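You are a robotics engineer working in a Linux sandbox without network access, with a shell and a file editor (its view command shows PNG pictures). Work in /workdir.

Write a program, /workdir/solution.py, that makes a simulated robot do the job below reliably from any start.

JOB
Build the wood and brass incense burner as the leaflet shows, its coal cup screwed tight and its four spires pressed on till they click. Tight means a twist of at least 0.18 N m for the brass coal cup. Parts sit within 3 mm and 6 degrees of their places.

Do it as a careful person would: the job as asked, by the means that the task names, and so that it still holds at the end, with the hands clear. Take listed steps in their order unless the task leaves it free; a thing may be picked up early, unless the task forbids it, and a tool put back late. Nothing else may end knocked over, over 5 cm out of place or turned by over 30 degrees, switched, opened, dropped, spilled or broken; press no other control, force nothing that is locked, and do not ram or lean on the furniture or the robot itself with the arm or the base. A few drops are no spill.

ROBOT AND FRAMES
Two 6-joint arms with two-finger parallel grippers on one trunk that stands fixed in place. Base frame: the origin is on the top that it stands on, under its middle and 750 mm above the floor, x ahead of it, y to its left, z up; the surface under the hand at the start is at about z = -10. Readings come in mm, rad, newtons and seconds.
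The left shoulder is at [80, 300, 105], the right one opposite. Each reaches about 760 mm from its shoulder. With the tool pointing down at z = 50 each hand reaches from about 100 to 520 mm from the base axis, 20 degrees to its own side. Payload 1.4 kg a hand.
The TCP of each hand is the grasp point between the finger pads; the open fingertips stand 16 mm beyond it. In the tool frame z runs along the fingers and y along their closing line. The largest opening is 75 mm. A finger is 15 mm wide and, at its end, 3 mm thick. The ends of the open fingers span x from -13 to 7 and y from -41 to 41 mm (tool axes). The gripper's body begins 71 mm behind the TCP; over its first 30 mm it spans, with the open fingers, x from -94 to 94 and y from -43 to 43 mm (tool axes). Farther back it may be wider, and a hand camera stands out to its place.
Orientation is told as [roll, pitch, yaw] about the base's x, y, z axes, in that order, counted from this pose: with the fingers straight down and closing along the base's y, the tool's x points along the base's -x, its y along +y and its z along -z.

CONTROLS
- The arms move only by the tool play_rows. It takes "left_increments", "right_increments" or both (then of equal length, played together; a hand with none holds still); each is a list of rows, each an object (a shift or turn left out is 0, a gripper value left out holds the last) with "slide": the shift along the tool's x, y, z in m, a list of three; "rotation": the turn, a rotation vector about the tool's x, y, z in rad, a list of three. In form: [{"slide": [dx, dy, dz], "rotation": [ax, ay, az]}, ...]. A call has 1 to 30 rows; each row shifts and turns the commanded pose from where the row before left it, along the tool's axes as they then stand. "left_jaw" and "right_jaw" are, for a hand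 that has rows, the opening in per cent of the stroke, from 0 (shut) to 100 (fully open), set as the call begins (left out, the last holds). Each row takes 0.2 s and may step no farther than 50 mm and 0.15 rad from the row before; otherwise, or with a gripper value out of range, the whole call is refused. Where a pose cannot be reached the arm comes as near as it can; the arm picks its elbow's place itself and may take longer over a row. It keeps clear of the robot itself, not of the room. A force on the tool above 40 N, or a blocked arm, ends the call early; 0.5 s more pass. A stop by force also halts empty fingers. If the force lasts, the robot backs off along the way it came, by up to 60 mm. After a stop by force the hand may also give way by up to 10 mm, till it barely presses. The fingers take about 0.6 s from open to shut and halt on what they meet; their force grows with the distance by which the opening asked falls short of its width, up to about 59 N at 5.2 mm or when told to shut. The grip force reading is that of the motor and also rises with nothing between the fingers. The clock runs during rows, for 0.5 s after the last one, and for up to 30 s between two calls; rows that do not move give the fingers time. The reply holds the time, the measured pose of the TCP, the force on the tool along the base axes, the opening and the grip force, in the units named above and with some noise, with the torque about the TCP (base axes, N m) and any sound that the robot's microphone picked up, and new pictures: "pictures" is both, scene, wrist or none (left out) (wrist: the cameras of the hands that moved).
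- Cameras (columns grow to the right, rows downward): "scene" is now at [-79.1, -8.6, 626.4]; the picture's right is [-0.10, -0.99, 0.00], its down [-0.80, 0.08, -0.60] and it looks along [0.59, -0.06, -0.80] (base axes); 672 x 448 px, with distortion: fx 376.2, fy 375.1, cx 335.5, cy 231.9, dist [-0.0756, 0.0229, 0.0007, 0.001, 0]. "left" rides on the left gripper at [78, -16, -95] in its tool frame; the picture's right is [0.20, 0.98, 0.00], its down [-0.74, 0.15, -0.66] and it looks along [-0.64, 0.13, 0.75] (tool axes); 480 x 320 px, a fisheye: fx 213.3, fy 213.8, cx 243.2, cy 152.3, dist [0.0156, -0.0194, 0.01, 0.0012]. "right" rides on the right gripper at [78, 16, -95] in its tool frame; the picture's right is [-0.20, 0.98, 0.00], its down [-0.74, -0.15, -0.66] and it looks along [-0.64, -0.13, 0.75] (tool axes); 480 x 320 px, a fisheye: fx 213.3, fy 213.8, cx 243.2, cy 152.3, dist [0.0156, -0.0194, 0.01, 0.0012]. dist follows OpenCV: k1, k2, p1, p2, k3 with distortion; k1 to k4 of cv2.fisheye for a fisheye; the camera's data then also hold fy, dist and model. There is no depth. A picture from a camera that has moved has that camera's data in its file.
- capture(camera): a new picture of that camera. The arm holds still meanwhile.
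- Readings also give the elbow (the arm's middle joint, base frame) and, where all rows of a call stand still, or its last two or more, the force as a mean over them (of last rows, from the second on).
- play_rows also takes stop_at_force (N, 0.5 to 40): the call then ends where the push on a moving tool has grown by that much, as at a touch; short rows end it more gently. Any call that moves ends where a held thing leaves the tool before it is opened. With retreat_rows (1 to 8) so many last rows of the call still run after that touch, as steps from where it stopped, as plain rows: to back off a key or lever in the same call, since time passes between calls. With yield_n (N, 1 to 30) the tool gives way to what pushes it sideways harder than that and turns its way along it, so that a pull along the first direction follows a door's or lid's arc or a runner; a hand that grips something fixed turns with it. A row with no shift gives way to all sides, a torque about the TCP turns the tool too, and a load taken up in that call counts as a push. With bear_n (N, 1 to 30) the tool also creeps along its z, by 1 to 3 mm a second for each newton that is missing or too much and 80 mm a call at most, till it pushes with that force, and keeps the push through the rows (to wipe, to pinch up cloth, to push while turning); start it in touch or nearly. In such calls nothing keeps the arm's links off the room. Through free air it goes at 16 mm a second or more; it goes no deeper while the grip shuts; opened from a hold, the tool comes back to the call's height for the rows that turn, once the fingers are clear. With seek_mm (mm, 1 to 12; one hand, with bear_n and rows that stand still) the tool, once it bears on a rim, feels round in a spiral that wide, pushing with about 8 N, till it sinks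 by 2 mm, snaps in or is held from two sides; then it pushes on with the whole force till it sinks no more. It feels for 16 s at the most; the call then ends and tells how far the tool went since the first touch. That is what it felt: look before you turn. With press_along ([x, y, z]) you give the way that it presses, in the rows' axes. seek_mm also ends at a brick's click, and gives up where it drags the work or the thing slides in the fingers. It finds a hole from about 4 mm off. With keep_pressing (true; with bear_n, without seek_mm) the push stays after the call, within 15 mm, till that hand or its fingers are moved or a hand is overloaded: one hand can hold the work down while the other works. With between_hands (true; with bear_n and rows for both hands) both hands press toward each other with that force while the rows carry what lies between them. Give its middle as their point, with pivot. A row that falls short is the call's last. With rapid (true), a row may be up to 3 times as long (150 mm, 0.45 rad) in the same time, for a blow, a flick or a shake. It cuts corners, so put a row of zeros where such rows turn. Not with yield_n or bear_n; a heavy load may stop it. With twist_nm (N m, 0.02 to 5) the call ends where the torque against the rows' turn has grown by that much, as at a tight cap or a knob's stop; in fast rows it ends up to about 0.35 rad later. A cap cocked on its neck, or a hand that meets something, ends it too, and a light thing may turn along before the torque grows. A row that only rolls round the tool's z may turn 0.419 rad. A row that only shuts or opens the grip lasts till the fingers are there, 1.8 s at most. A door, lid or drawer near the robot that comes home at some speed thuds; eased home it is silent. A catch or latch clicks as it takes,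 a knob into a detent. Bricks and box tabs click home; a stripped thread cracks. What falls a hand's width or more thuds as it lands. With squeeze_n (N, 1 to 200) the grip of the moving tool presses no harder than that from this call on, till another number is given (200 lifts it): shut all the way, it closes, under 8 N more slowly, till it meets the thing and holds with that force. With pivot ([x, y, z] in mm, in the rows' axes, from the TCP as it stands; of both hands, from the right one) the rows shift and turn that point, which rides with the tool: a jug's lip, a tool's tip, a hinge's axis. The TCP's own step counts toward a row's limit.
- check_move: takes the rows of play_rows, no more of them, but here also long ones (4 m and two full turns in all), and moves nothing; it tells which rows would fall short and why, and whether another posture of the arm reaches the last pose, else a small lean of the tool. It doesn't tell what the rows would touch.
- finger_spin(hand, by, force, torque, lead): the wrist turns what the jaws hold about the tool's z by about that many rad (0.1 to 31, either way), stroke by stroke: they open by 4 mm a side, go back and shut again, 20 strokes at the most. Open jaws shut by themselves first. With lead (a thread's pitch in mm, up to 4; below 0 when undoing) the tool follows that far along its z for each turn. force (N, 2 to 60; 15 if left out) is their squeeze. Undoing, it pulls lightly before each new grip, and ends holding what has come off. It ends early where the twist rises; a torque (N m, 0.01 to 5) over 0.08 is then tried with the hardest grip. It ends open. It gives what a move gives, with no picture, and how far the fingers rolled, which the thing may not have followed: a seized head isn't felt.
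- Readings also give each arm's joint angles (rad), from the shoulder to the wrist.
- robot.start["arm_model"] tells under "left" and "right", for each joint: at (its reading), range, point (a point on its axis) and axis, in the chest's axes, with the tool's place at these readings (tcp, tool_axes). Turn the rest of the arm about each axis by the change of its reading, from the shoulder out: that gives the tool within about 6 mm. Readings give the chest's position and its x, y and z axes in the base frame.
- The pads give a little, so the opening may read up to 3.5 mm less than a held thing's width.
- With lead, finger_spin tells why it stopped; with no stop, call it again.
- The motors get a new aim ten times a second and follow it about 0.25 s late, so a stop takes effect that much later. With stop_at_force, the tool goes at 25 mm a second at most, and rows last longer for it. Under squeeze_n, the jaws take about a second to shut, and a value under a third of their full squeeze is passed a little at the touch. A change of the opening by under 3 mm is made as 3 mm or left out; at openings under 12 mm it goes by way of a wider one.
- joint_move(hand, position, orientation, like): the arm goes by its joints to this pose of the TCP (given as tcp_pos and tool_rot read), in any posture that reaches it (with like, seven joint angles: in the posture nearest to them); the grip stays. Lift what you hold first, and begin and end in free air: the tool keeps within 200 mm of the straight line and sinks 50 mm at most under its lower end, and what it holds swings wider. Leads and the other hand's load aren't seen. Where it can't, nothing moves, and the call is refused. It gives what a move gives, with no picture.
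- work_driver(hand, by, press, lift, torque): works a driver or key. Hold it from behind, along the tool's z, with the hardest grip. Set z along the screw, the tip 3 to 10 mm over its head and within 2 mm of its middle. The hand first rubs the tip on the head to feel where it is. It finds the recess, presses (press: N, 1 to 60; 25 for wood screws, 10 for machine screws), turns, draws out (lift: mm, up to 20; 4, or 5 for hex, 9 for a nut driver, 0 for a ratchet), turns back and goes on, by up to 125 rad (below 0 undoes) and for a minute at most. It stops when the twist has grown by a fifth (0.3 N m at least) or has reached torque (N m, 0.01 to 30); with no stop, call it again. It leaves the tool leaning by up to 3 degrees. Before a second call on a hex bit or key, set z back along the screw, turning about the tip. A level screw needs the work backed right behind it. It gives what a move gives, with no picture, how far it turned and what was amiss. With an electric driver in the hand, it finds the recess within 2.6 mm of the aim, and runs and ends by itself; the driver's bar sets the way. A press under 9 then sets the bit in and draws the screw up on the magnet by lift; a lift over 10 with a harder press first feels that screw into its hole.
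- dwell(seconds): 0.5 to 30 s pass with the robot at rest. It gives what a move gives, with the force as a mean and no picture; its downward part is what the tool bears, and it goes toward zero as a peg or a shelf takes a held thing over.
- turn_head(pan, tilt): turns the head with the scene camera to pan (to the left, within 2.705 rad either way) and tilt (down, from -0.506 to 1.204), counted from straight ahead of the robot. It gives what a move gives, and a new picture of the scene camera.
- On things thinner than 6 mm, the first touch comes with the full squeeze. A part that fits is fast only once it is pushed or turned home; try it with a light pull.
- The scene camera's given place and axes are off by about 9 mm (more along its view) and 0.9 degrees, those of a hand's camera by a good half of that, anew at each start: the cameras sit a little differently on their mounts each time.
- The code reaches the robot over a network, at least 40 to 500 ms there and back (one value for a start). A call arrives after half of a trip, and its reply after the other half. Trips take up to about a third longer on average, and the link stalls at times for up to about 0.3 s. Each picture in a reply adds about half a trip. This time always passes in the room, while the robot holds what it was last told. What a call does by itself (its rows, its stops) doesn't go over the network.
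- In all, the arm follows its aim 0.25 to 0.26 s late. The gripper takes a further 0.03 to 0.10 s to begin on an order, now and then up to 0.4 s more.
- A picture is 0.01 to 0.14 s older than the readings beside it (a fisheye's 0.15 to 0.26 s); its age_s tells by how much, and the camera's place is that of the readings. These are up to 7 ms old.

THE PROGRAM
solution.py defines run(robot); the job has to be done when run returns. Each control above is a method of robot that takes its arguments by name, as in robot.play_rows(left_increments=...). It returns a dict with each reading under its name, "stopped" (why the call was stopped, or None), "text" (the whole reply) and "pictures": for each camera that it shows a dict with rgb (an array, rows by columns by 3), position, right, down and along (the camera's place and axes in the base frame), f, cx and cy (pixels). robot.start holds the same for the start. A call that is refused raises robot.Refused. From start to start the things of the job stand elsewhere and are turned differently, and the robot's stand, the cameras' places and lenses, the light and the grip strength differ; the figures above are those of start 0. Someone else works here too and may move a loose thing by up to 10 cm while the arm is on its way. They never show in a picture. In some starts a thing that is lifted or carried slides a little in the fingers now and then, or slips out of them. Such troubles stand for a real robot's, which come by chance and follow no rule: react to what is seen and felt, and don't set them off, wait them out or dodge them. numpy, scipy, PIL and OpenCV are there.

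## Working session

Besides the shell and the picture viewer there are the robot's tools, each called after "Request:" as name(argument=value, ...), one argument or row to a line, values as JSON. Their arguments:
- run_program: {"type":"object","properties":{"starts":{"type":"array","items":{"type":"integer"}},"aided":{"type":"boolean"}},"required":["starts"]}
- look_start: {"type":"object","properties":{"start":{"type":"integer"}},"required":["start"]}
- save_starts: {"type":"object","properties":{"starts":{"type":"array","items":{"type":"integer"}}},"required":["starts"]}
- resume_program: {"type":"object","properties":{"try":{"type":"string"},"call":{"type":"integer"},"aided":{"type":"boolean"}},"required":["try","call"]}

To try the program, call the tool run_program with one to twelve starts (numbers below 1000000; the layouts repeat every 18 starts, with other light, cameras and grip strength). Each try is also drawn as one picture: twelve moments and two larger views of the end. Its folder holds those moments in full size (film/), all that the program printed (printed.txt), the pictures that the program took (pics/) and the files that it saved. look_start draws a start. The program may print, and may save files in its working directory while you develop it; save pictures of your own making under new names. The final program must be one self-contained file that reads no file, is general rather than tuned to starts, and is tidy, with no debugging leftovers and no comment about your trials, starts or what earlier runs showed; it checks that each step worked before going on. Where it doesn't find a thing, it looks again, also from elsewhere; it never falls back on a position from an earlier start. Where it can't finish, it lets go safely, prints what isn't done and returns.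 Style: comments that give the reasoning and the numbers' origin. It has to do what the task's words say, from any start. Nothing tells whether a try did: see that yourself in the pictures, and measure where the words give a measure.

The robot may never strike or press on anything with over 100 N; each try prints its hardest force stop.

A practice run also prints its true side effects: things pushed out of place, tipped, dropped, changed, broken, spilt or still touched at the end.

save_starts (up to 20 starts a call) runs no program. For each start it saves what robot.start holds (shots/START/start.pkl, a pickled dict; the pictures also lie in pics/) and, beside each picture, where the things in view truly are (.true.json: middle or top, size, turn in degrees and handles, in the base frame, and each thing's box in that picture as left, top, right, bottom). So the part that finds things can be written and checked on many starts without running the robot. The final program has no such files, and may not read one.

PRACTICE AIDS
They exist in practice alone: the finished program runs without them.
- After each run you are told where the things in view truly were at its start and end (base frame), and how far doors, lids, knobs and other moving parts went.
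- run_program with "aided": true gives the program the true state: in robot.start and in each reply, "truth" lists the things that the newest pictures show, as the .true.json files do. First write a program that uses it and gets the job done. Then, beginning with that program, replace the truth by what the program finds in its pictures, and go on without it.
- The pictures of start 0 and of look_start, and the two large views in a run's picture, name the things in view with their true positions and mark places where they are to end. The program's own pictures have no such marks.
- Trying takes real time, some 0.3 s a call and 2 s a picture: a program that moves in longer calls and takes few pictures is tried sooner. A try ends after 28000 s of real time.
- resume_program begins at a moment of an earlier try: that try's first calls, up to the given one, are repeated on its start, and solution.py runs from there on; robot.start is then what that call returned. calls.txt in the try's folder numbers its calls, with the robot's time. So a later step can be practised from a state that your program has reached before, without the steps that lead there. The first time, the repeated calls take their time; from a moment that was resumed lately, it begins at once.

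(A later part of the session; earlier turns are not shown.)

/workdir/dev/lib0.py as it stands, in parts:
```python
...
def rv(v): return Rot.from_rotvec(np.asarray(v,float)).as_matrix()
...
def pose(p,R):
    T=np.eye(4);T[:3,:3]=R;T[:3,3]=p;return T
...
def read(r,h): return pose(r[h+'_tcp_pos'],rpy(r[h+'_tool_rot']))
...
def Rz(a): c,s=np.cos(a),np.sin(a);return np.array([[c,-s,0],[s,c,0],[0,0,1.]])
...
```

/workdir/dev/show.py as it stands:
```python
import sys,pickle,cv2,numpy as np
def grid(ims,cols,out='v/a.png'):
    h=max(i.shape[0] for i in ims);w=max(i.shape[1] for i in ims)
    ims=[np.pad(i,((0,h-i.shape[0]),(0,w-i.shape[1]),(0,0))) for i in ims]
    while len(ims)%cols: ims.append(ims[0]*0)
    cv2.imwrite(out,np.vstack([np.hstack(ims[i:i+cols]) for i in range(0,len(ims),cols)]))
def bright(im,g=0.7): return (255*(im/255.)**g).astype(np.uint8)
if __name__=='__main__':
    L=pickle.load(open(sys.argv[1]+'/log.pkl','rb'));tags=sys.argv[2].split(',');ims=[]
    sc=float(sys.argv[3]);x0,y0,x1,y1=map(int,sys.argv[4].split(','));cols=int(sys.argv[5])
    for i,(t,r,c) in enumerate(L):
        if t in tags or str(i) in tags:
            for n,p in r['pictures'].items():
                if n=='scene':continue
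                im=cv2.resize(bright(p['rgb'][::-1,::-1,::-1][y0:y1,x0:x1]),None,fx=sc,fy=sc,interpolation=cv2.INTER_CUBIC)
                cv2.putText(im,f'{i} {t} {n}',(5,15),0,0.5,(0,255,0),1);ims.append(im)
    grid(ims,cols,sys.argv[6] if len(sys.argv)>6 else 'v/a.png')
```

View /workdir/v/a.png

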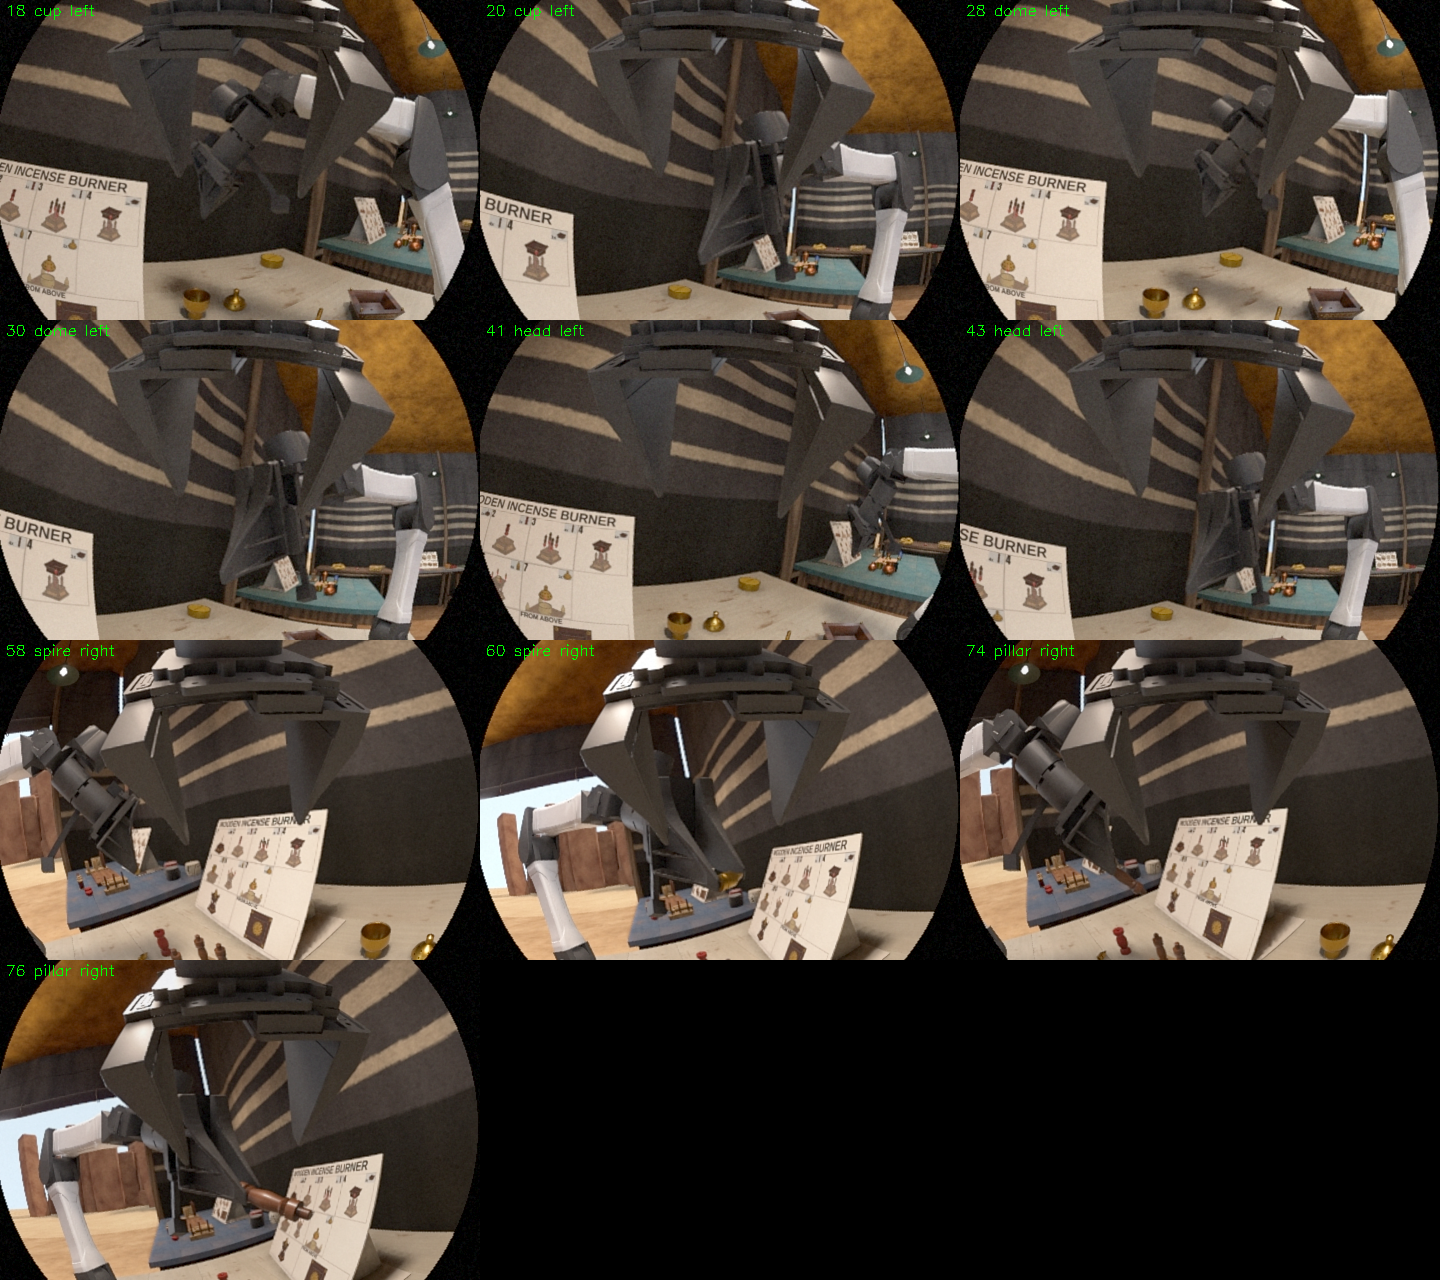

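View /workdir/v/b.png

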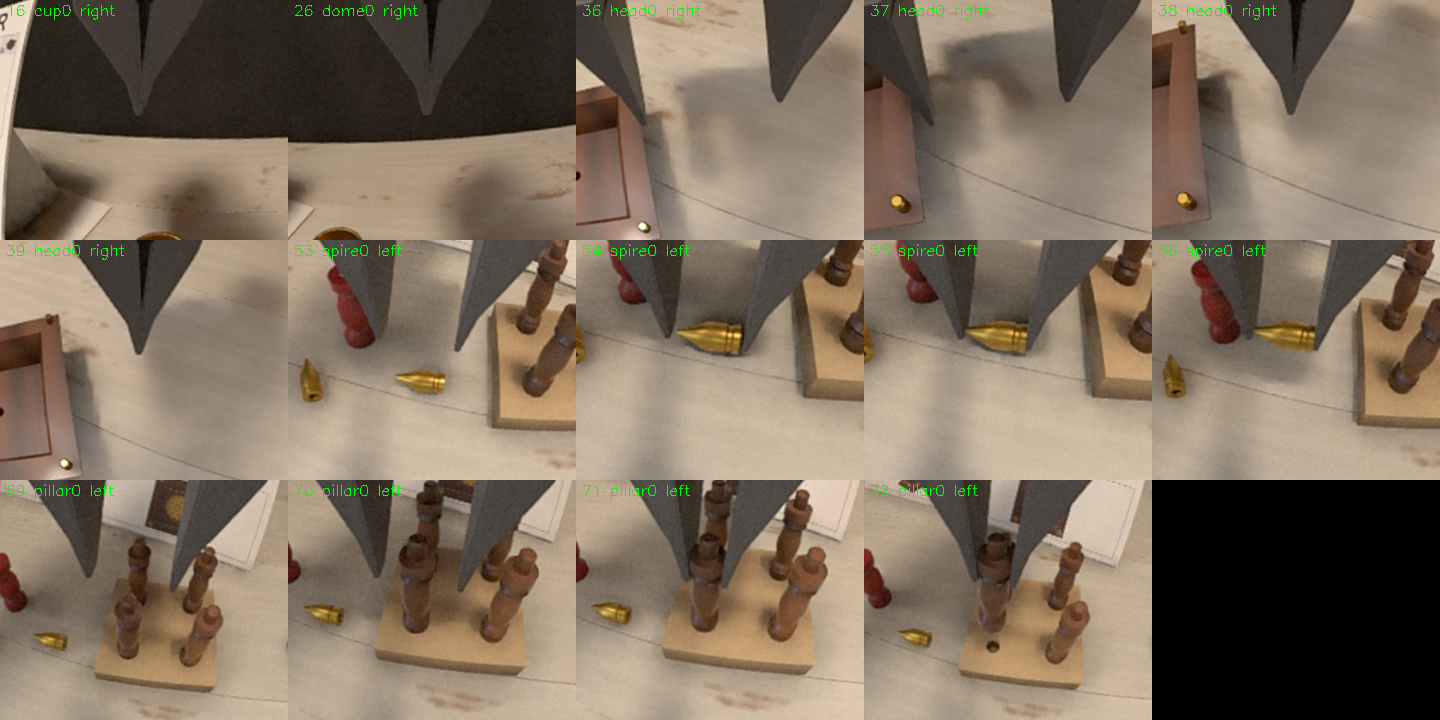

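```bash
cd /workdir; python3 dev/show.py runs/004_start4 foot 1.9 120,60,370,320 3
```

```text
(no output)
```

View /workdir/v/a.png

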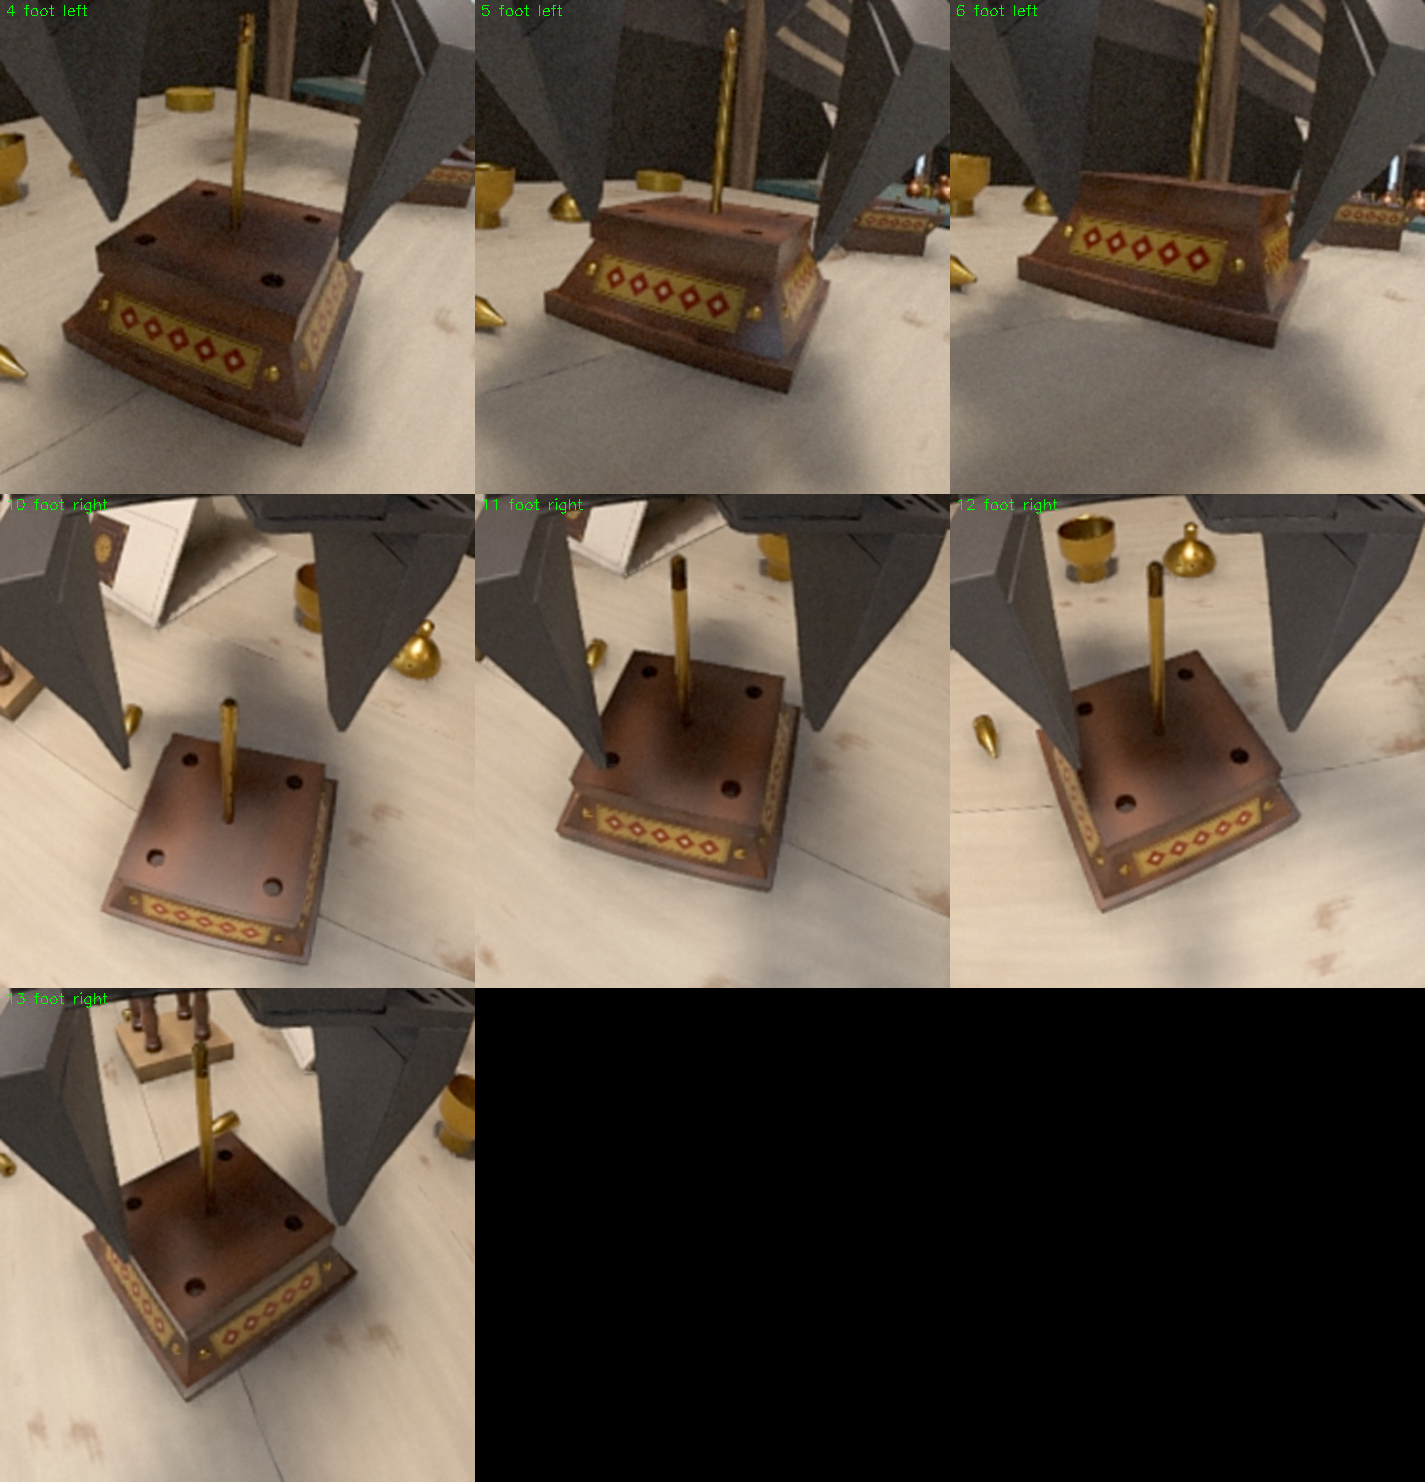

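```bash
cd /workdir; cat > dev/k.py <<'E'
exec(open('dev/lib0.py').read())
from scipy.optimize import least_squares
np.set_printoptions(precision=2,suppress=True,linewidth=150)
L=pickle.load(open('runs/004_start4/log.pkl','rb'))
def proj(c,P):
    r=np.hypot(P[:,0],P[:,1]);t=np.arctan2(r,P[:,2]);k=c['dist'];d=t*(1+k[0]*t**2+k[1]*t**4+k[2]*t**6+k[3]*t**8)
    return np.c_[c['cx']+c['f']*d*P[:,0]/r,c['cy']+c['fy']*d*P[:,1]/r]
def px(p,o): return [479-((p[0]-o[0]+.5)/1.9-.5+120),319-((p[1]-o[1]+.5)/1.9-.5+60)]
obs={11:((475,494),'right',dict(h=[(649,671),(753,692),(730,789),(610,760)],t=[(635,652),(785,677),(571,778)],b=[(557,828),(801,708)],r=[(679,559)],c=[(684,720)])),
12:((950,494),'right',dict(h=[(1084,709),(1185,674),(1239,756),(1126,803)],t=[(1197,651),(1281,771)],b=[(1037,734),(1299,815),(1102,907)],r=[(1155,565)],c=[(1159,731)])),
10:((0,494),'right',dict(h=[(190,760),(294,782),(273,887),(155,857)],t=[(174,734),(325,766)],b=[(102,908),(338,780),(308,963)],r=[(229,703)],c=[(228,819)])),
4:((0,0),'left',dict(h=[(208,193),(312,219),(272,280),(145,240)],t=[(197,181),(97,245),(294,316)],b=[(64,325),(302,432)],g=[(66,338),(301,446)],r=[(247,14)],c=[(237,228)])),
5:((475,0),'left',dict(h=[(636,210),(752,232),(784,214)],t=[(594,210),(777,250),(812,213)],b=[(545,293),(790,370),(830,281)],g=[(546,312),(788,393)],r=[(732,29)])),
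6:((950,0),'left',dict(t=[(1082,174),(1273,190)],b=[(1019,258),(1275,319),(1309,260)],g=[(1019,278),(1272,348)],r=[(1212,3)]))}
F=pose([284,-118,-8],Rz(np.radians(11)))
S=np.array([[1,1],[1,-1],[-1,1],[-1,-1.]])
def pts(d,k):
    hs,ts,tz,bz,rz=d
    return {'h':np.c_[S*hs,[tz]*4],'t':np.c_[S*ts,[tz]*4],'b':np.c_[S*62,[bz]*4],'g':np.c_[S*62,[0]*4],'r':np.array([[0,0,rz]]),'c':np.array([[0,0,tz]])}[k]
def res(x):
    out=[]
    for n,(i,(o,h,ob)) in enumerate(obs.items()):
        c=L[i][1]['pictures'][h];e=x[5+6*n:11+6*n]
        C=pose(c['position']+e[:3],rv(np.radians(e[3:]))@np.array([c['right'],c['down'],c['along']]).T)
        X=np.linalg.inv(C)@F
        for k,v in ob.items():
            uv=proj(c,pts(x[:5],k)@X[:3,:3].T+X[:3,3])
            for p in v:
                d=uv-px(p,o);out+=list(d[np.argmin((d**2).sum(1))])
        out+=list(e/20)
    return np.array(out)
s=least_squares(res,np.r_[32,48,52,10,150,np.zeros(36)])
print(s.x[:5]);print(s.x[5:].reshape(-1,6));print(np.std(s.fun))
E
python3 dev/k.py
```

```text
[ 30.58  45.78  54.38  10.59 153.05]
[[-7.2   1.49 11.55 -0.57  1.78 -1.29]
 [-1.89  6.8  10.62 -0.23  1.19 -1.76]
 [-5.37  1.77 11.26 -0.37  1.88 -1.49]
 [-4.21  1.45 -5.23  0.11 -2.24 -1.37]
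 [-1.49  2.16 -2.06  1.13 -2.04 -1.29]
 [-0.89  3.54 -5.82  0.23 -2.36 -1.13]]
0.8181035358016479
```

```bash
mkdir -p /workdir/src; cd /workdir; cat > src/a_geometry.py <<'E'
import itertools

import cv2
import numpy as np
from scipy import ndimage
from scipy.spatial import ConvexHull
from scipy.spatial.transform import Rotation

# --------------------------------------------------------------------------------------
# Poses are 4 x 4 matrices in mm. A small motion is six numbers: shift, rotation vector.
# --------------------------------------------------------------------------------------

UP = np.array([0.0, 0.0, 1.0])
DOWN = np.diag([-1.0, 1.0, -1.0])  # the tool's axes at roll = pitch = yaw = 0
DEG = np.pi / 180


def rot_x(a):
    c, s = np.cos(a), np.sin(a)
    return np.array([[1, 0, 0], [0, c, -s], [0, s, c]])


def rot_y(a):
    c, s = np.cos(a), np.sin(a)
    return np.array([[c, 0, s], [0, 1, 0], [-s, 0, c]])


def rot_z(a):
    c, s = np.cos(a), np.sin(a)
    return np.array([[c, -s, 0], [s, c, 0], [0, 0, 1]])


def rot(vector):
    return cv2.Rodrigues(np.array(vector, float))[0]


def rotvec(matrix):
    return Rotation.from_matrix(matrix).as_rotvec()


def norm(v):
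    return np.linalg.norm(v, axis=-1)


def unit(v):
    v = np.asarray(v, float)
    return v / np.maximum(norm(v), 1e-9)[..., None]


def wrap(angle, period=2 * np.pi):
    return (angle + period / 2) % period - period / 2


def swing(a, b):
    """The shortest turn that takes the direction a to b, as a rotation vector."""
    axis = np.cross(a, b)
    return unit(axis) * np.arctan2(norm(axis), np.dot(a, b))


def pose(place=(0, 0, 0), axes=np.eye(3)):
    result = np.eye(4)
    result[:3, :3], result[:3, 3] = axes, place
    return result


def inverse(frame):
    return pose(-frame[:3, :3].T @ frame[:3, 3], frame[:3, :3].T)


def apply(frame, points):
    return np.asarray(points, float) @ frame[:3, :3].T + frame[:3, 3]


def shifted(frame, shift):
    return pose(frame[:3, 3] + shift, frame[:3, :3])


def about(point, turn):
    """The motion that turns by a rotation matrix about a point."""
    return pose(point - turn @ point, turn)


def heading(frame):
    return np.arctan2(frame[1, 0], frame[0, 0])


def lean(frame):
    """The angle between a part's axis and the vertical."""
    return np.arccos(np.clip(frame[2, 2], -1, 1))


def between(a, b, share):
    turn = rotvec(a[:3, :3].T @ b[:3, :3])
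    return pose(a[:3, 3] + share * (b[:3, 3] - a[:3, 3]), a[:3, :3] @ rot(share * turn))


E
cat > src/b_shapes.py <<'E'
# --------------------------------------------------------------------------------------
# Shapes. Every part is made of round or square bodies, each given by its profile.
# --------------------------------------------------------------------------------------

TABLE, WOOD, BRASS, RED, BEECH, FINGER, HOLE, PAINT = range(8)
# Usual colours of these materials as shares of the lit table's red, green and blue.
COLOURS = np.array([[0.85, 0.85, 0.85], [0.42, 0.25, 0.21], [0.62, 0.47, 0.14],
                    [0.60, 0.15, 0.17], [0.85, 0.68, 0.48], [0.22, 0.24, 0.28],
                    [0.10, 0.06, 0.05], [0.65, 0.47, 0.18]])
CORNERS = np.array([[1.0, 1.0], [-1.0, 1.0], [-1.0, -1.0], [1.0, -1.0]])


def spaced(length, step):
    """Shares of a line's length, about a step apart and clear of its ends."""
    count = max(1, int(round(length / step)))
    return (np.arange(count) + 0.5) / count


class Body:
    """A closed profile of (half width, height), anticlockwise, swept round or square."""

    def __init__(self, material, profile, square=False, at=(0, 0, 0)):
        self.material, self.square, self.at = material, square, np.array(at, float)
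        corners = np.array(profile, float)
        runs = np.roll(corners, -1, 0) - corners
        real = np.maximum(corners[:, 0], corners[:, 0] + runs[:, 0]) > 0  # not on the axis
        self.start, self.run = corners[real], runs[real]
        self.normal = unit(self.run[:, ::-1] * [1, -1])
        self.step = 3.0 if square else min(2.0, max(0.8, corners[:, 0].max() / 6))
        self.middle = self.at + UP * (corners[:, 1].min() + corners[:, 1].max()) / 2
        self.extent = np.hypot(corners[:, 0].max() * (1.42 if square else 1),
                               np.ptp(corners[:, 1]) / 2) + 0.1
        self.flank = np.array([[*(a + s * d), *d, *n] for a, d, n
                               in zip(self.start, self.run, self.normal) if abs(n[0]) > 0.05
                               for s in spaced(norm(d), self.step)])
        self.creases = np.array(list(self._creases()))

    def _creases(self):
        """Rows of a point on a sharp edge, its direction, and the two faces' normals."""
        for (r, z), n, m in zip(self.start, self.normal, np.roll(self.normal, 1, 0)):
            if r == 0:
                continue
            faces = [[0, 1, 0], [n[0], 0, n[1]], [m[0], 0, m[1]]]
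            if self.square:
                for side, s in itertools.product(range(4), spaced(2 * r, self.step)):
                    yield np.array([[r, r * (2 * s - 1), z]] + faces) @ rot_z(side * np.pi / 2)
            else:
                for s in spaced(2 * np.pi * r, self.step):
                    yield np.array([[r, 0, z]] + faces) @ rot_z(2 * np.pi * s)
        for side, (r, z, dr, dz, nr, nz) in itertools.product(range(4 * self.square), self.flank):
            yield np.array([[r, r, z], unit([dr, dr, dz]), [nr, 0, nz],
                            [0, nr, nz]]) @ rot_z(side * np.pi / 2)

    def edges(self, eye):
        """Points and directions of the outline seen from the eye, and of plain creases."""
        eye = eye - self.at
        point, along, one, two = self.creases.transpose(1, 0, 2)
        sees_one, sees_two = ((eye - point) * one).sum(1) > 0, ((eye - point) * two).sum(1) > 0
        keep = (sees_one != sees_two) | (sees_one & ((one * two).sum(1) < 0.5))
        point, along = [point[keep]], [along[keep]]
        if not self.square:
            r, z, dr, dz, nr, nz = self.flank.T
            cosine = (r - nz * (eye[2] - z) / nr) / max(np.hypot(*eye[:2]), 1e-6)
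            keep = abs(cosine) < 1
            for side in (1, -1):
                a = np.arctan2(eye[1], eye[0]) + side * np.arccos(np.clip(cosine, -1, 1))
                point.append(np.c_[r * np.cos(a), r * np.sin(a), z][keep])
                along.append(unit(np.c_[dr * np.cos(a), dr * np.sin(a), dz])[keep])
        return np.vstack(point) + self.at, np.vstack(along)

    def width(self, x, y):
        return np.maximum(abs(x), abs(y)) if self.square else np.hypot(x, y)

    def trace(self, eye, rays):
        """How far each ray from the eye goes before it meets this body."""
        depth = np.full(len(rays), np.inf)
        near = norm(np.cross(rays, self.middle - eye)) < self.extent
        if not near.any():
            return depth
        (ex, ey, ez), (x, y, z) = eye - self.at, rays[near].T[:, :, None]
        nr, nz = self.normal.T
        rest = (self.normal * self.start).sum(1) - nz * ez
        with np.errstate(all='ignore'):
            if self.square:
                t = np.array([(rest - nr * e) / (nr * d + nz * z)
                              for e, d in ((ex, x), (-ex, -x), (ey, y), (-ey, -y))])
            else:
                a = nr ** 2 * (x * x + y * y) - (nz * z) ** 2
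                b = nr ** 2 * (ex * x + ey * y) + rest * nz * z
                root = np.sqrt(np.maximum(b * b - a * (nr ** 2 * (ex * ex + ey * ey) - rest ** 2), 0))
                t = np.array([(-b - root) / a, (-b + root) / a])
            dr = self.width(ex + t * x, ey + t * y) - self.start[:, 0]
            dz = ez + t * z - self.start[:, 1]
            share = (dr * self.run[:, 0] + dz * self.run[:, 1]) / norm(self.run) ** 2
            met = (abs(dr * nr + dz * nz) < 0.01) & (share >= 0) & (share <= 1) & (t > 0)
        depth[near] = np.where(met, t, np.inf).min((0, 2))
        return depth


class Shape:
    """Bodies, and marks (closed polygons such as painted panels) on their faces."""

    def __init__(self, bodies, marks=()):
        self.bodies = bodies
        rows = [[*(a + s * (b - a)), *unit(b - a), inside, outside]
                for polygon, inside, outside in marks
                for a, b in zip(polygon, np.roll(polygon, -1, 0)) for s in spaced(norm(b - a), 3)]
        self.marks = np.array(rows).reshape(-1, 8)


def ring(radius, x, y, z, count=16):
    a = 2 * np.pi * np.arange(count) / count
    return np.c_[x + radius * np.cos(a), y + radius * np.sin(a), np.full(count, z)]


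def panels(half, low, high):
    """The painted panels on four sloping sides; low and high are (half width, height)."""
    polygon = np.array([[low[0], -half, low[1]], [low[0], half, low[1]],
                        [high[0], half, high[1]], [high[0], -half, high[1]]])
    return [(polygon @ rot_z(side * np.pi / 2), PAINT, WOOD) for side in range(4)]


E
cat > src/d_vision.py <<'E'
# --------------------------------------------------------------------------------------
# Vision: the edges that the shapes should show are matched with those in a picture.
# --------------------------------------------------------------------------------------

class View:
    """A picture with its lens, in colours relative to the lit table."""

    def __init__(self, picture):
        self.focal = np.array([picture['f'], picture.get('fy', picture['f'])])
        self.centre = np.array([picture['cx'], picture['cy']])
        self.fisheye = picture.get('model') == 'fisheye'
        self.dist = np.array(picture.get('dist', np.zeros(5)), float)
        axes = np.array([picture['right'], picture['down'], picture['along']]).T
        self.given = pose(picture['position'], rot(rotvec(axes)))
        rgb = picture['rgb'].astype(np.float32)
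        self.size = np.array(rgb.shape[1::-1])
        # The pale table is the largest bright area in every picture, so it serves as white.
        grey = rgb[::4, ::4].sum(2)
        self.white = np.median(rgb[::4, ::4][grey >= 0.7 * np.percentile(grey, 97)], 0)
        self.colour = cv2.GaussianBlur(rgb / np.maximum(self.white, 1), (0, 0), 0.7)

    def pixels(self, points):
        """Where points, given in the camera's axes, appear."""
        x, y, z = np.moveaxis(points, -1, 0)
        k = self.dist
        if self.fisheye:
            r = np.maximum(np.hypot(x, y), 1e-9)
            a = np.arctan2(r, z)
            scale = a * np.polyval([*k[3::-1], 1], a * a) / r
            return np.stack([x * scale, y * scale], -1) * self.focal + self.centre
        z = np.maximum(z, 0.5 * np.hypot(x, y))  # the polynomial fails far outside the picture
        x, y = x / z, y / z
        r2 = x * x + y * y
        scale = np.polyval([k[4], k[1], k[0], 1], r2)
        return np.stack([x * scale + 2 * k[2] * x * y + k[3] * (r2 + 2 * x * x),
                         y * scale + 2 * k[3] * x * y + k[2] * (r2 + 2 * y * y)],
                        -1) * self.focal + self.centre

    def rays(self, pixels):
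        """Unit directions, in the camera's axes, of an array of pixels."""
        flat = (np.asarray(pixels, float) - self.centre) / self.focal
        if not self.fisheye:
            flat = cv2.undistortPoints(flat.reshape(-1, 1, 2), np.eye(3), self.dist)[:, 0]
            return unit(np.c_[flat, np.ones(len(flat))])
        a = bent = np.maximum(norm(flat), 1e-9)
        for _ in range(4):
            a = bent / np.polyval([*self.dist[3::-1], 1], np.minimum(a * a, 2.5))
        return np.c_[flat * (np.sin(a) / bent)[:, None], np.cos(a)]

    def shows(self, pixels, border=3):
        inside = ((pixels > border) & (pixels < self.size - 1 - border)).all(-1)
        if self.fisheye:  # its picture is a disc as wide as the frame
            inside &= norm(pixels - self.centre) < self.size[0] / 2 - 8 - border
        return inside

    def sample(self, pixels):
        where = np.moveaxis(pixels, -1, 0)[::-1]
        return np.stack([ndimage.map_coordinates(self.colour[..., c], where, order=1, mode='nearest')
                         for c in range(3)], -1)


def trace(scene, rays):
    """Depth, material and number of the first thing on each ray.

    A scene is a list of (shape, pose in the camera's frame)."""
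    depth = np.full(len(rays), np.inf)
    material, owner = np.full(len(rays), TABLE), np.full(len(rays), -1)
    for number, (shape, frame) in enumerate(scene):
        eye, local = inverse(frame)[:3, 3], rays @ frame[:3, :3]
        for body in shape.bodies:
            reach = body.trace(eye, local)
            first = reach < depth
            depth[first], material[first], owner[first] = reach[first], body.material, number
    return depth, material, owner


class Outline:
    """The visible edges of one thing of a scene, with the colour step expected at each."""

    def __init__(self, view, scene, number):
        self.view = view
        shape, frame = scene[number]
        found = [body.edges(inverse(frame)[:3, 3]) for body in shape.bodies]
        self.points = np.vstack([shape.marks[:, :3]] + [f[0] for f in found])
        self.along = np.vstack([shape.marks[:, 3:6]] + [f[1] for f in found])
        pixel, across = self.project(frame)
        distance = norm(apply(frame, self.points))
        # Rays just beside an edge tell whether it is hidden and what lies on its two sides.
        # Those further out tell whether another edge is so near that blur would merge them.
        beside = pixel + np.array([-0.3, 0.3, -2.0, 2.0])[:, None, None] * across
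        depth, material, owner = (a.reshape(4, -1) for a
                                  in trace(scene, view.rays(beside.reshape(-1, 2))))
        keep = (view.shows(pixel) & (depth[:2].max(0) > distance - 1) & (owner[:2] == number).any(0)
                & (material[:2] == material[2:]).all(0))
        marks = len(shape.marks)
        material[:2, :marks] = shape.marks[:, 6:].T
        self.points, self.along = self.points[keep], self.along[keep]
        self.sides = material[:2, keep]
        self.step = unit(COLOURS[self.sides[1]] - COLOURS[self.sides[0]])
        self.plain = self.sides[0] != self.sides[1]  # the others show only by their shading

    def project(self, frame):
        pixel = self.view.pixels(apply(frame, self.points))
        along = unit(self.view.pixels(apply(frame, self.points + 0.05 * self.along)) - pixel)
        return pixel, along[:, ::-1] * [1, -1]

    def strength(self, slope):
        """How well colour slopes (edges x places x 3) agree with the expected steps, 0 to 1."""
        size = np.where(self.plain[:, None], np.einsum('npc,nc->np', slope, self.step), norm(slope))
        size = np.maximum(size - 0.008, 0)  # grain gives slopes of about this much a pixel
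        return size / (size + 0.05)

    def slide(self, frame, reach):
        """The shift in the picture, within reach pixels, that fits best, and its score."""
        pixel, across = self.project(frame)
        pad = reach + 1
        smooth = cv2.GaussianBlur(self.view.colour, (0, 0), 1.2)
        dx, dy = (np.pad(cv2.Sobel(smooth, -1, *d) / 8, ((pad, pad), (pad, pad), (0, 0)))
                  for d in ((1, 0), (0, 1)))
        chosen = np.flatnonzero(self.plain & self.view.shows(pixel))
        chosen = chosen[::1 + len(chosen) // 150]
        score = np.zeros((2 * reach + 1, 2 * reach + 1))
        for i in chosen:
            u, v = np.round(pixel[i]).astype(int) + 1
            window = np.s_[v:v + 2 * reach + 1, u:u + 2 * reach + 1]
            gx, gy = dx[window] @ self.step[i], dy[window] @ self.step[i]
            size = np.maximum(gx * across[i, 0] + gy * across[i, 1]
                              - abs(gx * across[i, 1] - gy * across[i, 0]), 0)
            score += size / (size + 0.04)
        v, u = np.unravel_index(score.argmax(), score.shape)
        return np.array([u - reach, v - reach], float), score.max() / max(len(chosen), 1)

    def match(self, frame, reach):
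        """Find each edge in the picture within reach pixels of where the pose puts it."""
        pixel, self.across = self.project(frame)
        offsets = np.arange(-reach - 1.5, reach + 1.6, 0.5)
        colours = self.view.sample(pixel[:, None] + offsets[:, None] * self.across[:, None])
        strength = self.strength((colours[:, 4:] - colours[:, :-4]) / 2)
        before, here, after = strength[:, :-2], strength[:, 1:-1], strength[:, 2:]
        offsets = offsets[3:-3]
        peaks = here * ((here >= before) & (here > after))
        best = (np.arange(len(pixel)), (peaks * np.exp(-0.5 * (offsets / reach) ** 2)).argmax(1))
        bend = np.minimum(before[best] - 2 * here[best] + after[best], -1e-6)
        offset = offsets[best[1]] + np.clip(0.25 * (before[best] - after[best]) / bend, -0.3, 0.3)
        self.found = pixel + offset[:, None] * self.across
        self.weight = peaks[best] ** 2 * np.where(self.plain, 1, 0.5)

    def misses(self, frame):
        """How far the matched edges lie from where a pose puts them, in pixels."""
        return ((self.view.pixels(apply(frame, self.points)) - self.found) * self.across).sum(1)

    def quality(self, frame):
        """The share of the plain edges that the picture shows where they belong."""
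        if self.plain.sum() < 8:
            return 0.0
        self.match(frame, 2)
        return float(np.mean(((abs(self.misses(frame)) < 1) & (self.weight > 0.06))[self.plain]))


E
cat > dev/cal.py <<'E'
import sys,pickle;sys.path.insert(0,'dev')
from show import grid,bright
for f in ('a_geometry','b_shapes','d_vision'): exec(open(f'src/{f}.py').read())
np.set_printoptions(precision=2,suppress=True,linewidth=170)
def overlay(view,pic,items,sc=3,box=None,found=True):
    im=bright(pic['rgb'][...,::-1])
    P=np.vstack([o.project(F)[0] for o,F in items])
    if box is None:
        lo=np.maximum(P.min(0)-12,0).astype(int);hi=np.minimum(P.max(0)+12,view.size).astype(int)
    else: lo,hi=np.array(box[:2]),np.array(box[2:])
    if sc>50: sc=sc/max(hi-lo)
    im=cv2.resize(im[lo[1]:hi[1],lo[0]:hi[0]],None,fx=sc,fy=sc,interpolation=cv2.INTER_CUBIC)
    for o,F in items:
        for p,pl in zip(o.project(F)[0],o.plain):
            q=np.round((p-lo+.5)*sc-.5).astype(int)
            if 0<=q[1]<im.shape[0]-1 and 0<=q[0]<im.shape[1]-1: im[q[1]:q[1]+1+pl,q[0]:q[0]+1+pl]=(0,255,0) if pl else (255,255,0)
    return np.ascontiguousarray(im[::-1,::-1]) if view.fisheye else im
def move(F,x,c=None):
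    c=F[:3,3] if c is None else c
    return shifted(about(c,rot(x[3:]))@F,x[:3])
def fit1(view,shape,F,reach=25,others=(),sig=(10,10,10,.05,.05,.05)):
    if reach:
        o=Outline(view,[(shape,F),*others],0)
        d,sc=o.slide(F,reach)
        c=view.pixels(apply(F,o.points).mean(0));r=view.rays([c,c+d])
        F=pose(axes=rot(swing(*r)))@F
    tot=np.zeros(6)
    for R in (6,4,3,2,2):
        o=Outline(view,[(shape,F),*others],0);o.match(F,R)
        for it in range(4):
            e=o.misses(F);J=np.array([(o.misses(move(F,d))-e)/1e-4 for d in np.eye(6)*1e-4]).T
            w=o.weight/(1+(e/(R/4))**2)**2
            Pm=np.diag(1/np.array(sig)**2)
            x=-np.linalg.solve(J.T@(J*w[:,None])+Pm,J.T@(w*e)+Pm@tot);tot+=x;F=move(F,x)
    return F,o
def dims(make,p0,data,free,rounds=3,sig=1.5):
    """data: list of [view,F,others]"""
    p=dict(p0)
    for rd in range(rounds):
        sh=make(p);H=np.eye(len(free))/sig**2;g=np.array([(p[k]-p0[k])/sig**2 for k in free])
        alts=[make({**p,k:p[k]+0.1}) for k in free];ss=[]
        for d in data:
            view=d[0];d[1],o=fit1(view,sh,d[1],0,d[2]);F=d[1];o.match(F,2)
            e=o.misses(F);w=o.weight/(1+(e/0.7)**2)**2;ss.append(np.sqrt((w*e*e).sum()/w.sum()))
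            J=np.array([(o.misses(move(F,x))-e)/1e-4 for x in np.eye(6)*1e-4]).T
            K=[]
            from scipy.spatial import cKDTree
            for a in alts:
                E=[b.edges(inverse(F)[:3,3]) for b in a.bodies]
                P=np.vstack([a.marks[:,:3]]+[x[0] for x in E]);A=np.vstack([a.marks[:,3:6]]+[x[1] for x in E])
                dd,j=cKDTree(np.c_[P,A*5]).query(np.c_[o.points,o.along*5])
                Q=P[j]+A[j]*((o.points-P[j])*A[j]).sum(1)[:,None]
                k=((view.pixels(apply(F,Q))-o.found)*o.across).sum(1)-e
                K.append(np.where(norm(Q-o.points)<0.3,k/0.1,0))
            K=np.array(K).T
            A=J.T@(J*w[:,None])+np.diag(1/np.array(d[3] if len(d)>3 else [10,10,10,.05,.05,.05])**2);Bm=J.T@(K*w[:,None])
            H+=K.T@(K*w[:,None])-Bm.T@np.linalg.solve(A,Bm);g+=K.T@(w*e)-Bm.T@np.linalg.solve(A,J.T@(w*e))
        x=-np.linalg.solve(H,g)
        for k,v in zip(free,x):p[k]+=v
    sd=np.sqrt(np.diag(np.linalg.inv(H)))*0.5
    print(' '.join(f'{k}={p[k]:.2f}±{s:.2f}' for k,s in zip(free,sd)),np.round(ss,2))
    return p
E
cat > dev/cal_foot.py <<'E'
exec(open('dev/cal.py').read())
def make(p):
    g=type('p',(),p)
    side=lambda z:g.s0+(g.s1-g.s0)*(z-g.bz)/(g.sz-g.bz)+g.po
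    return Shape([Body(WOOD,[(0,0),(g.b,0),(g.b,g.bz),(g.s0,g.bz),(g.s1,g.sz),(g.t,g.sz),(g.t,g.tz),(0,g.tz)],True),
      Body(BRASS,[(0,g.tz),(g.rr,g.tz),(g.rr,g.rz-1.5),(g.rr-1.2,g.rz),(0,g.rz)])],
      [(ring(g.hr,*(c*g.h),g.tz),HOLE,WOOD) for c in CORNERS]+panels(g.pw,(side(g.p0),g.p0),(side(g.p1),g.p1)))
p=dict(b=62,bz=10,s0=57,s1=43,sz=44,t=46,tz=54,rr=3,rz=151,hr=4.6,h=31,pw=36,p0=18,p1=38,po=0.4)
data=[];pics=[]
for run,ids,F in (('004_start4',(4,5,6,10,11,12,13),pose([284,-118,-8],rot_z(11*DEG))),('003_start14',(27,28,29),pose([399,91,-7],rot_z(2*DEG)))):
    L=pickle.load(open(f'runs/{run}/log.pkl','rb'))
    for i in ids:
        pic=list(L[i][1]['pictures'].values())[0];v=View(pic)
        G,o=fit1(v,make(p),inverse(v.given)@F);data.append([v,G,()]);pics.append(pic)
p=dims(make,p,data,[k for k in p if k not in('b','po')],4)
grid([overlay(d[0],pic,[(Outline(d[0],[(make(p),d[1])],0),d[1])],450) for d,pic in zip(data,pics)][:6],3)
E
time python3 dev/cal_foot.py
```

```text
bz=10.94±0.16 s0=57.53±0.07 s1=42.13±0.24 sz=44.34±0.30 t=46.07±0.06 tz=53.46±0.16 rr=2.79±0.02 rz=150.66±0.21 hr=3.97±0.24 h=31.43±0.20 pw=35.72±0.34 p0=20.33±0.26 p1=37.72±0.32 [0.21 0.4  0.32 0.25 0.2  0.21 0.23 0.24 0.35 0.21]
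real	0m4.868s
user	0m4.638s
sys	0m0.395s
```

View /workdir/v/a.png

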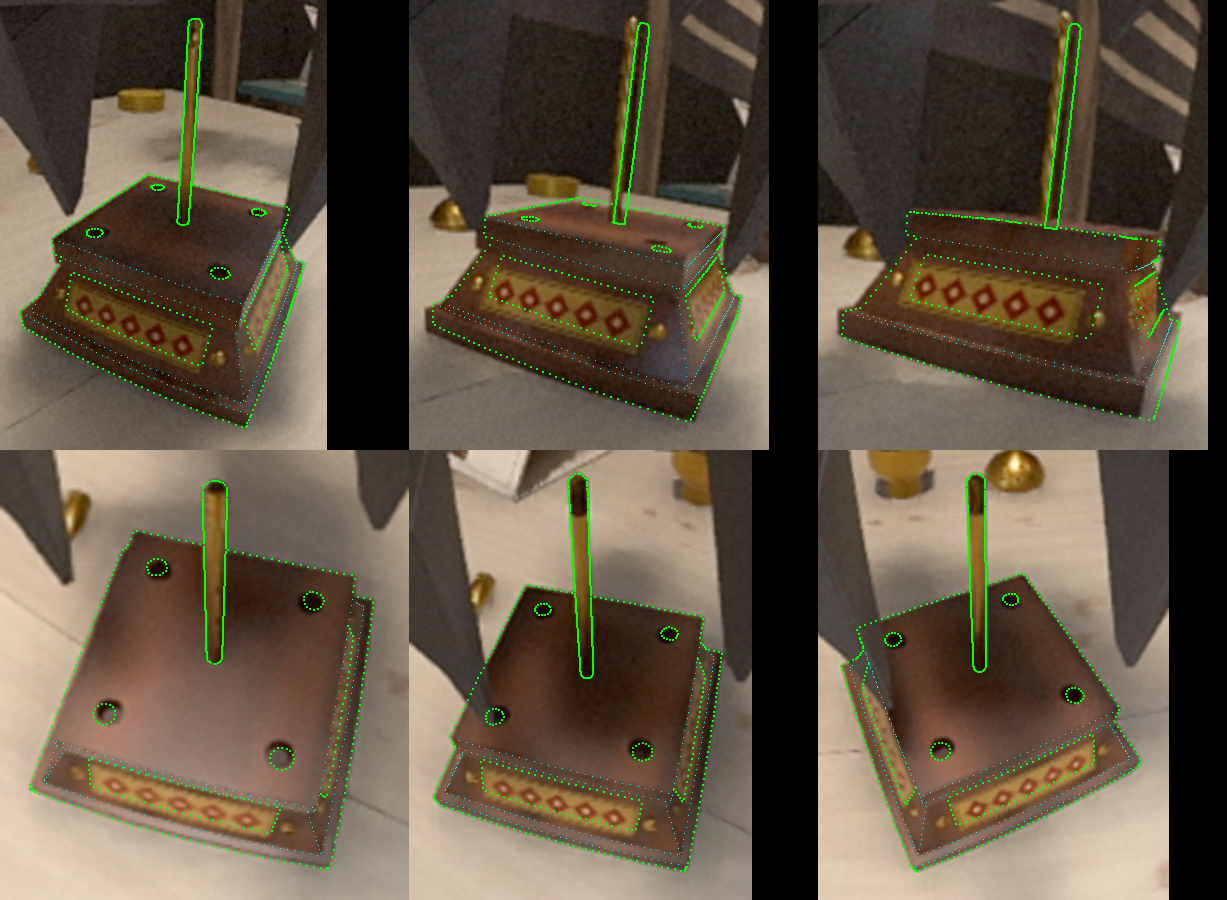

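```bash
cd /workdir; cat > dev/k.py <<'E'
exec(open('dev/cal.py').read())
L=pickle.load(open('runs/004_start4/log.pkl','rb'))
ims=[]
for i in (36,39,10):
    pic=list(L[i][1]['pictures'].values())[0]
    ims.append(cv2.resize(bright(pic['rgb'][::-1,::-1,::-1],0.5)[0:230,80:390],None,fx=2.3,fy=2.3,interpolation=cv2.INTER_CUBIC))
a=[cv2.resize(bright(list(L[i][1]['pictures'].values())[0]['rgb'][::-1,::-1,::-1],0.45)[y:y+200,x:x+135],None,fx=2.6,fy=2.6,interpolation=cv2.INTER_CUBIC) for i,x,y in ((20,190,90),(74,30,70))]
ims.append(np.hstack(a))
grid(ims,2)
E
python3 dev/k.py
```

```text
(no output)
```

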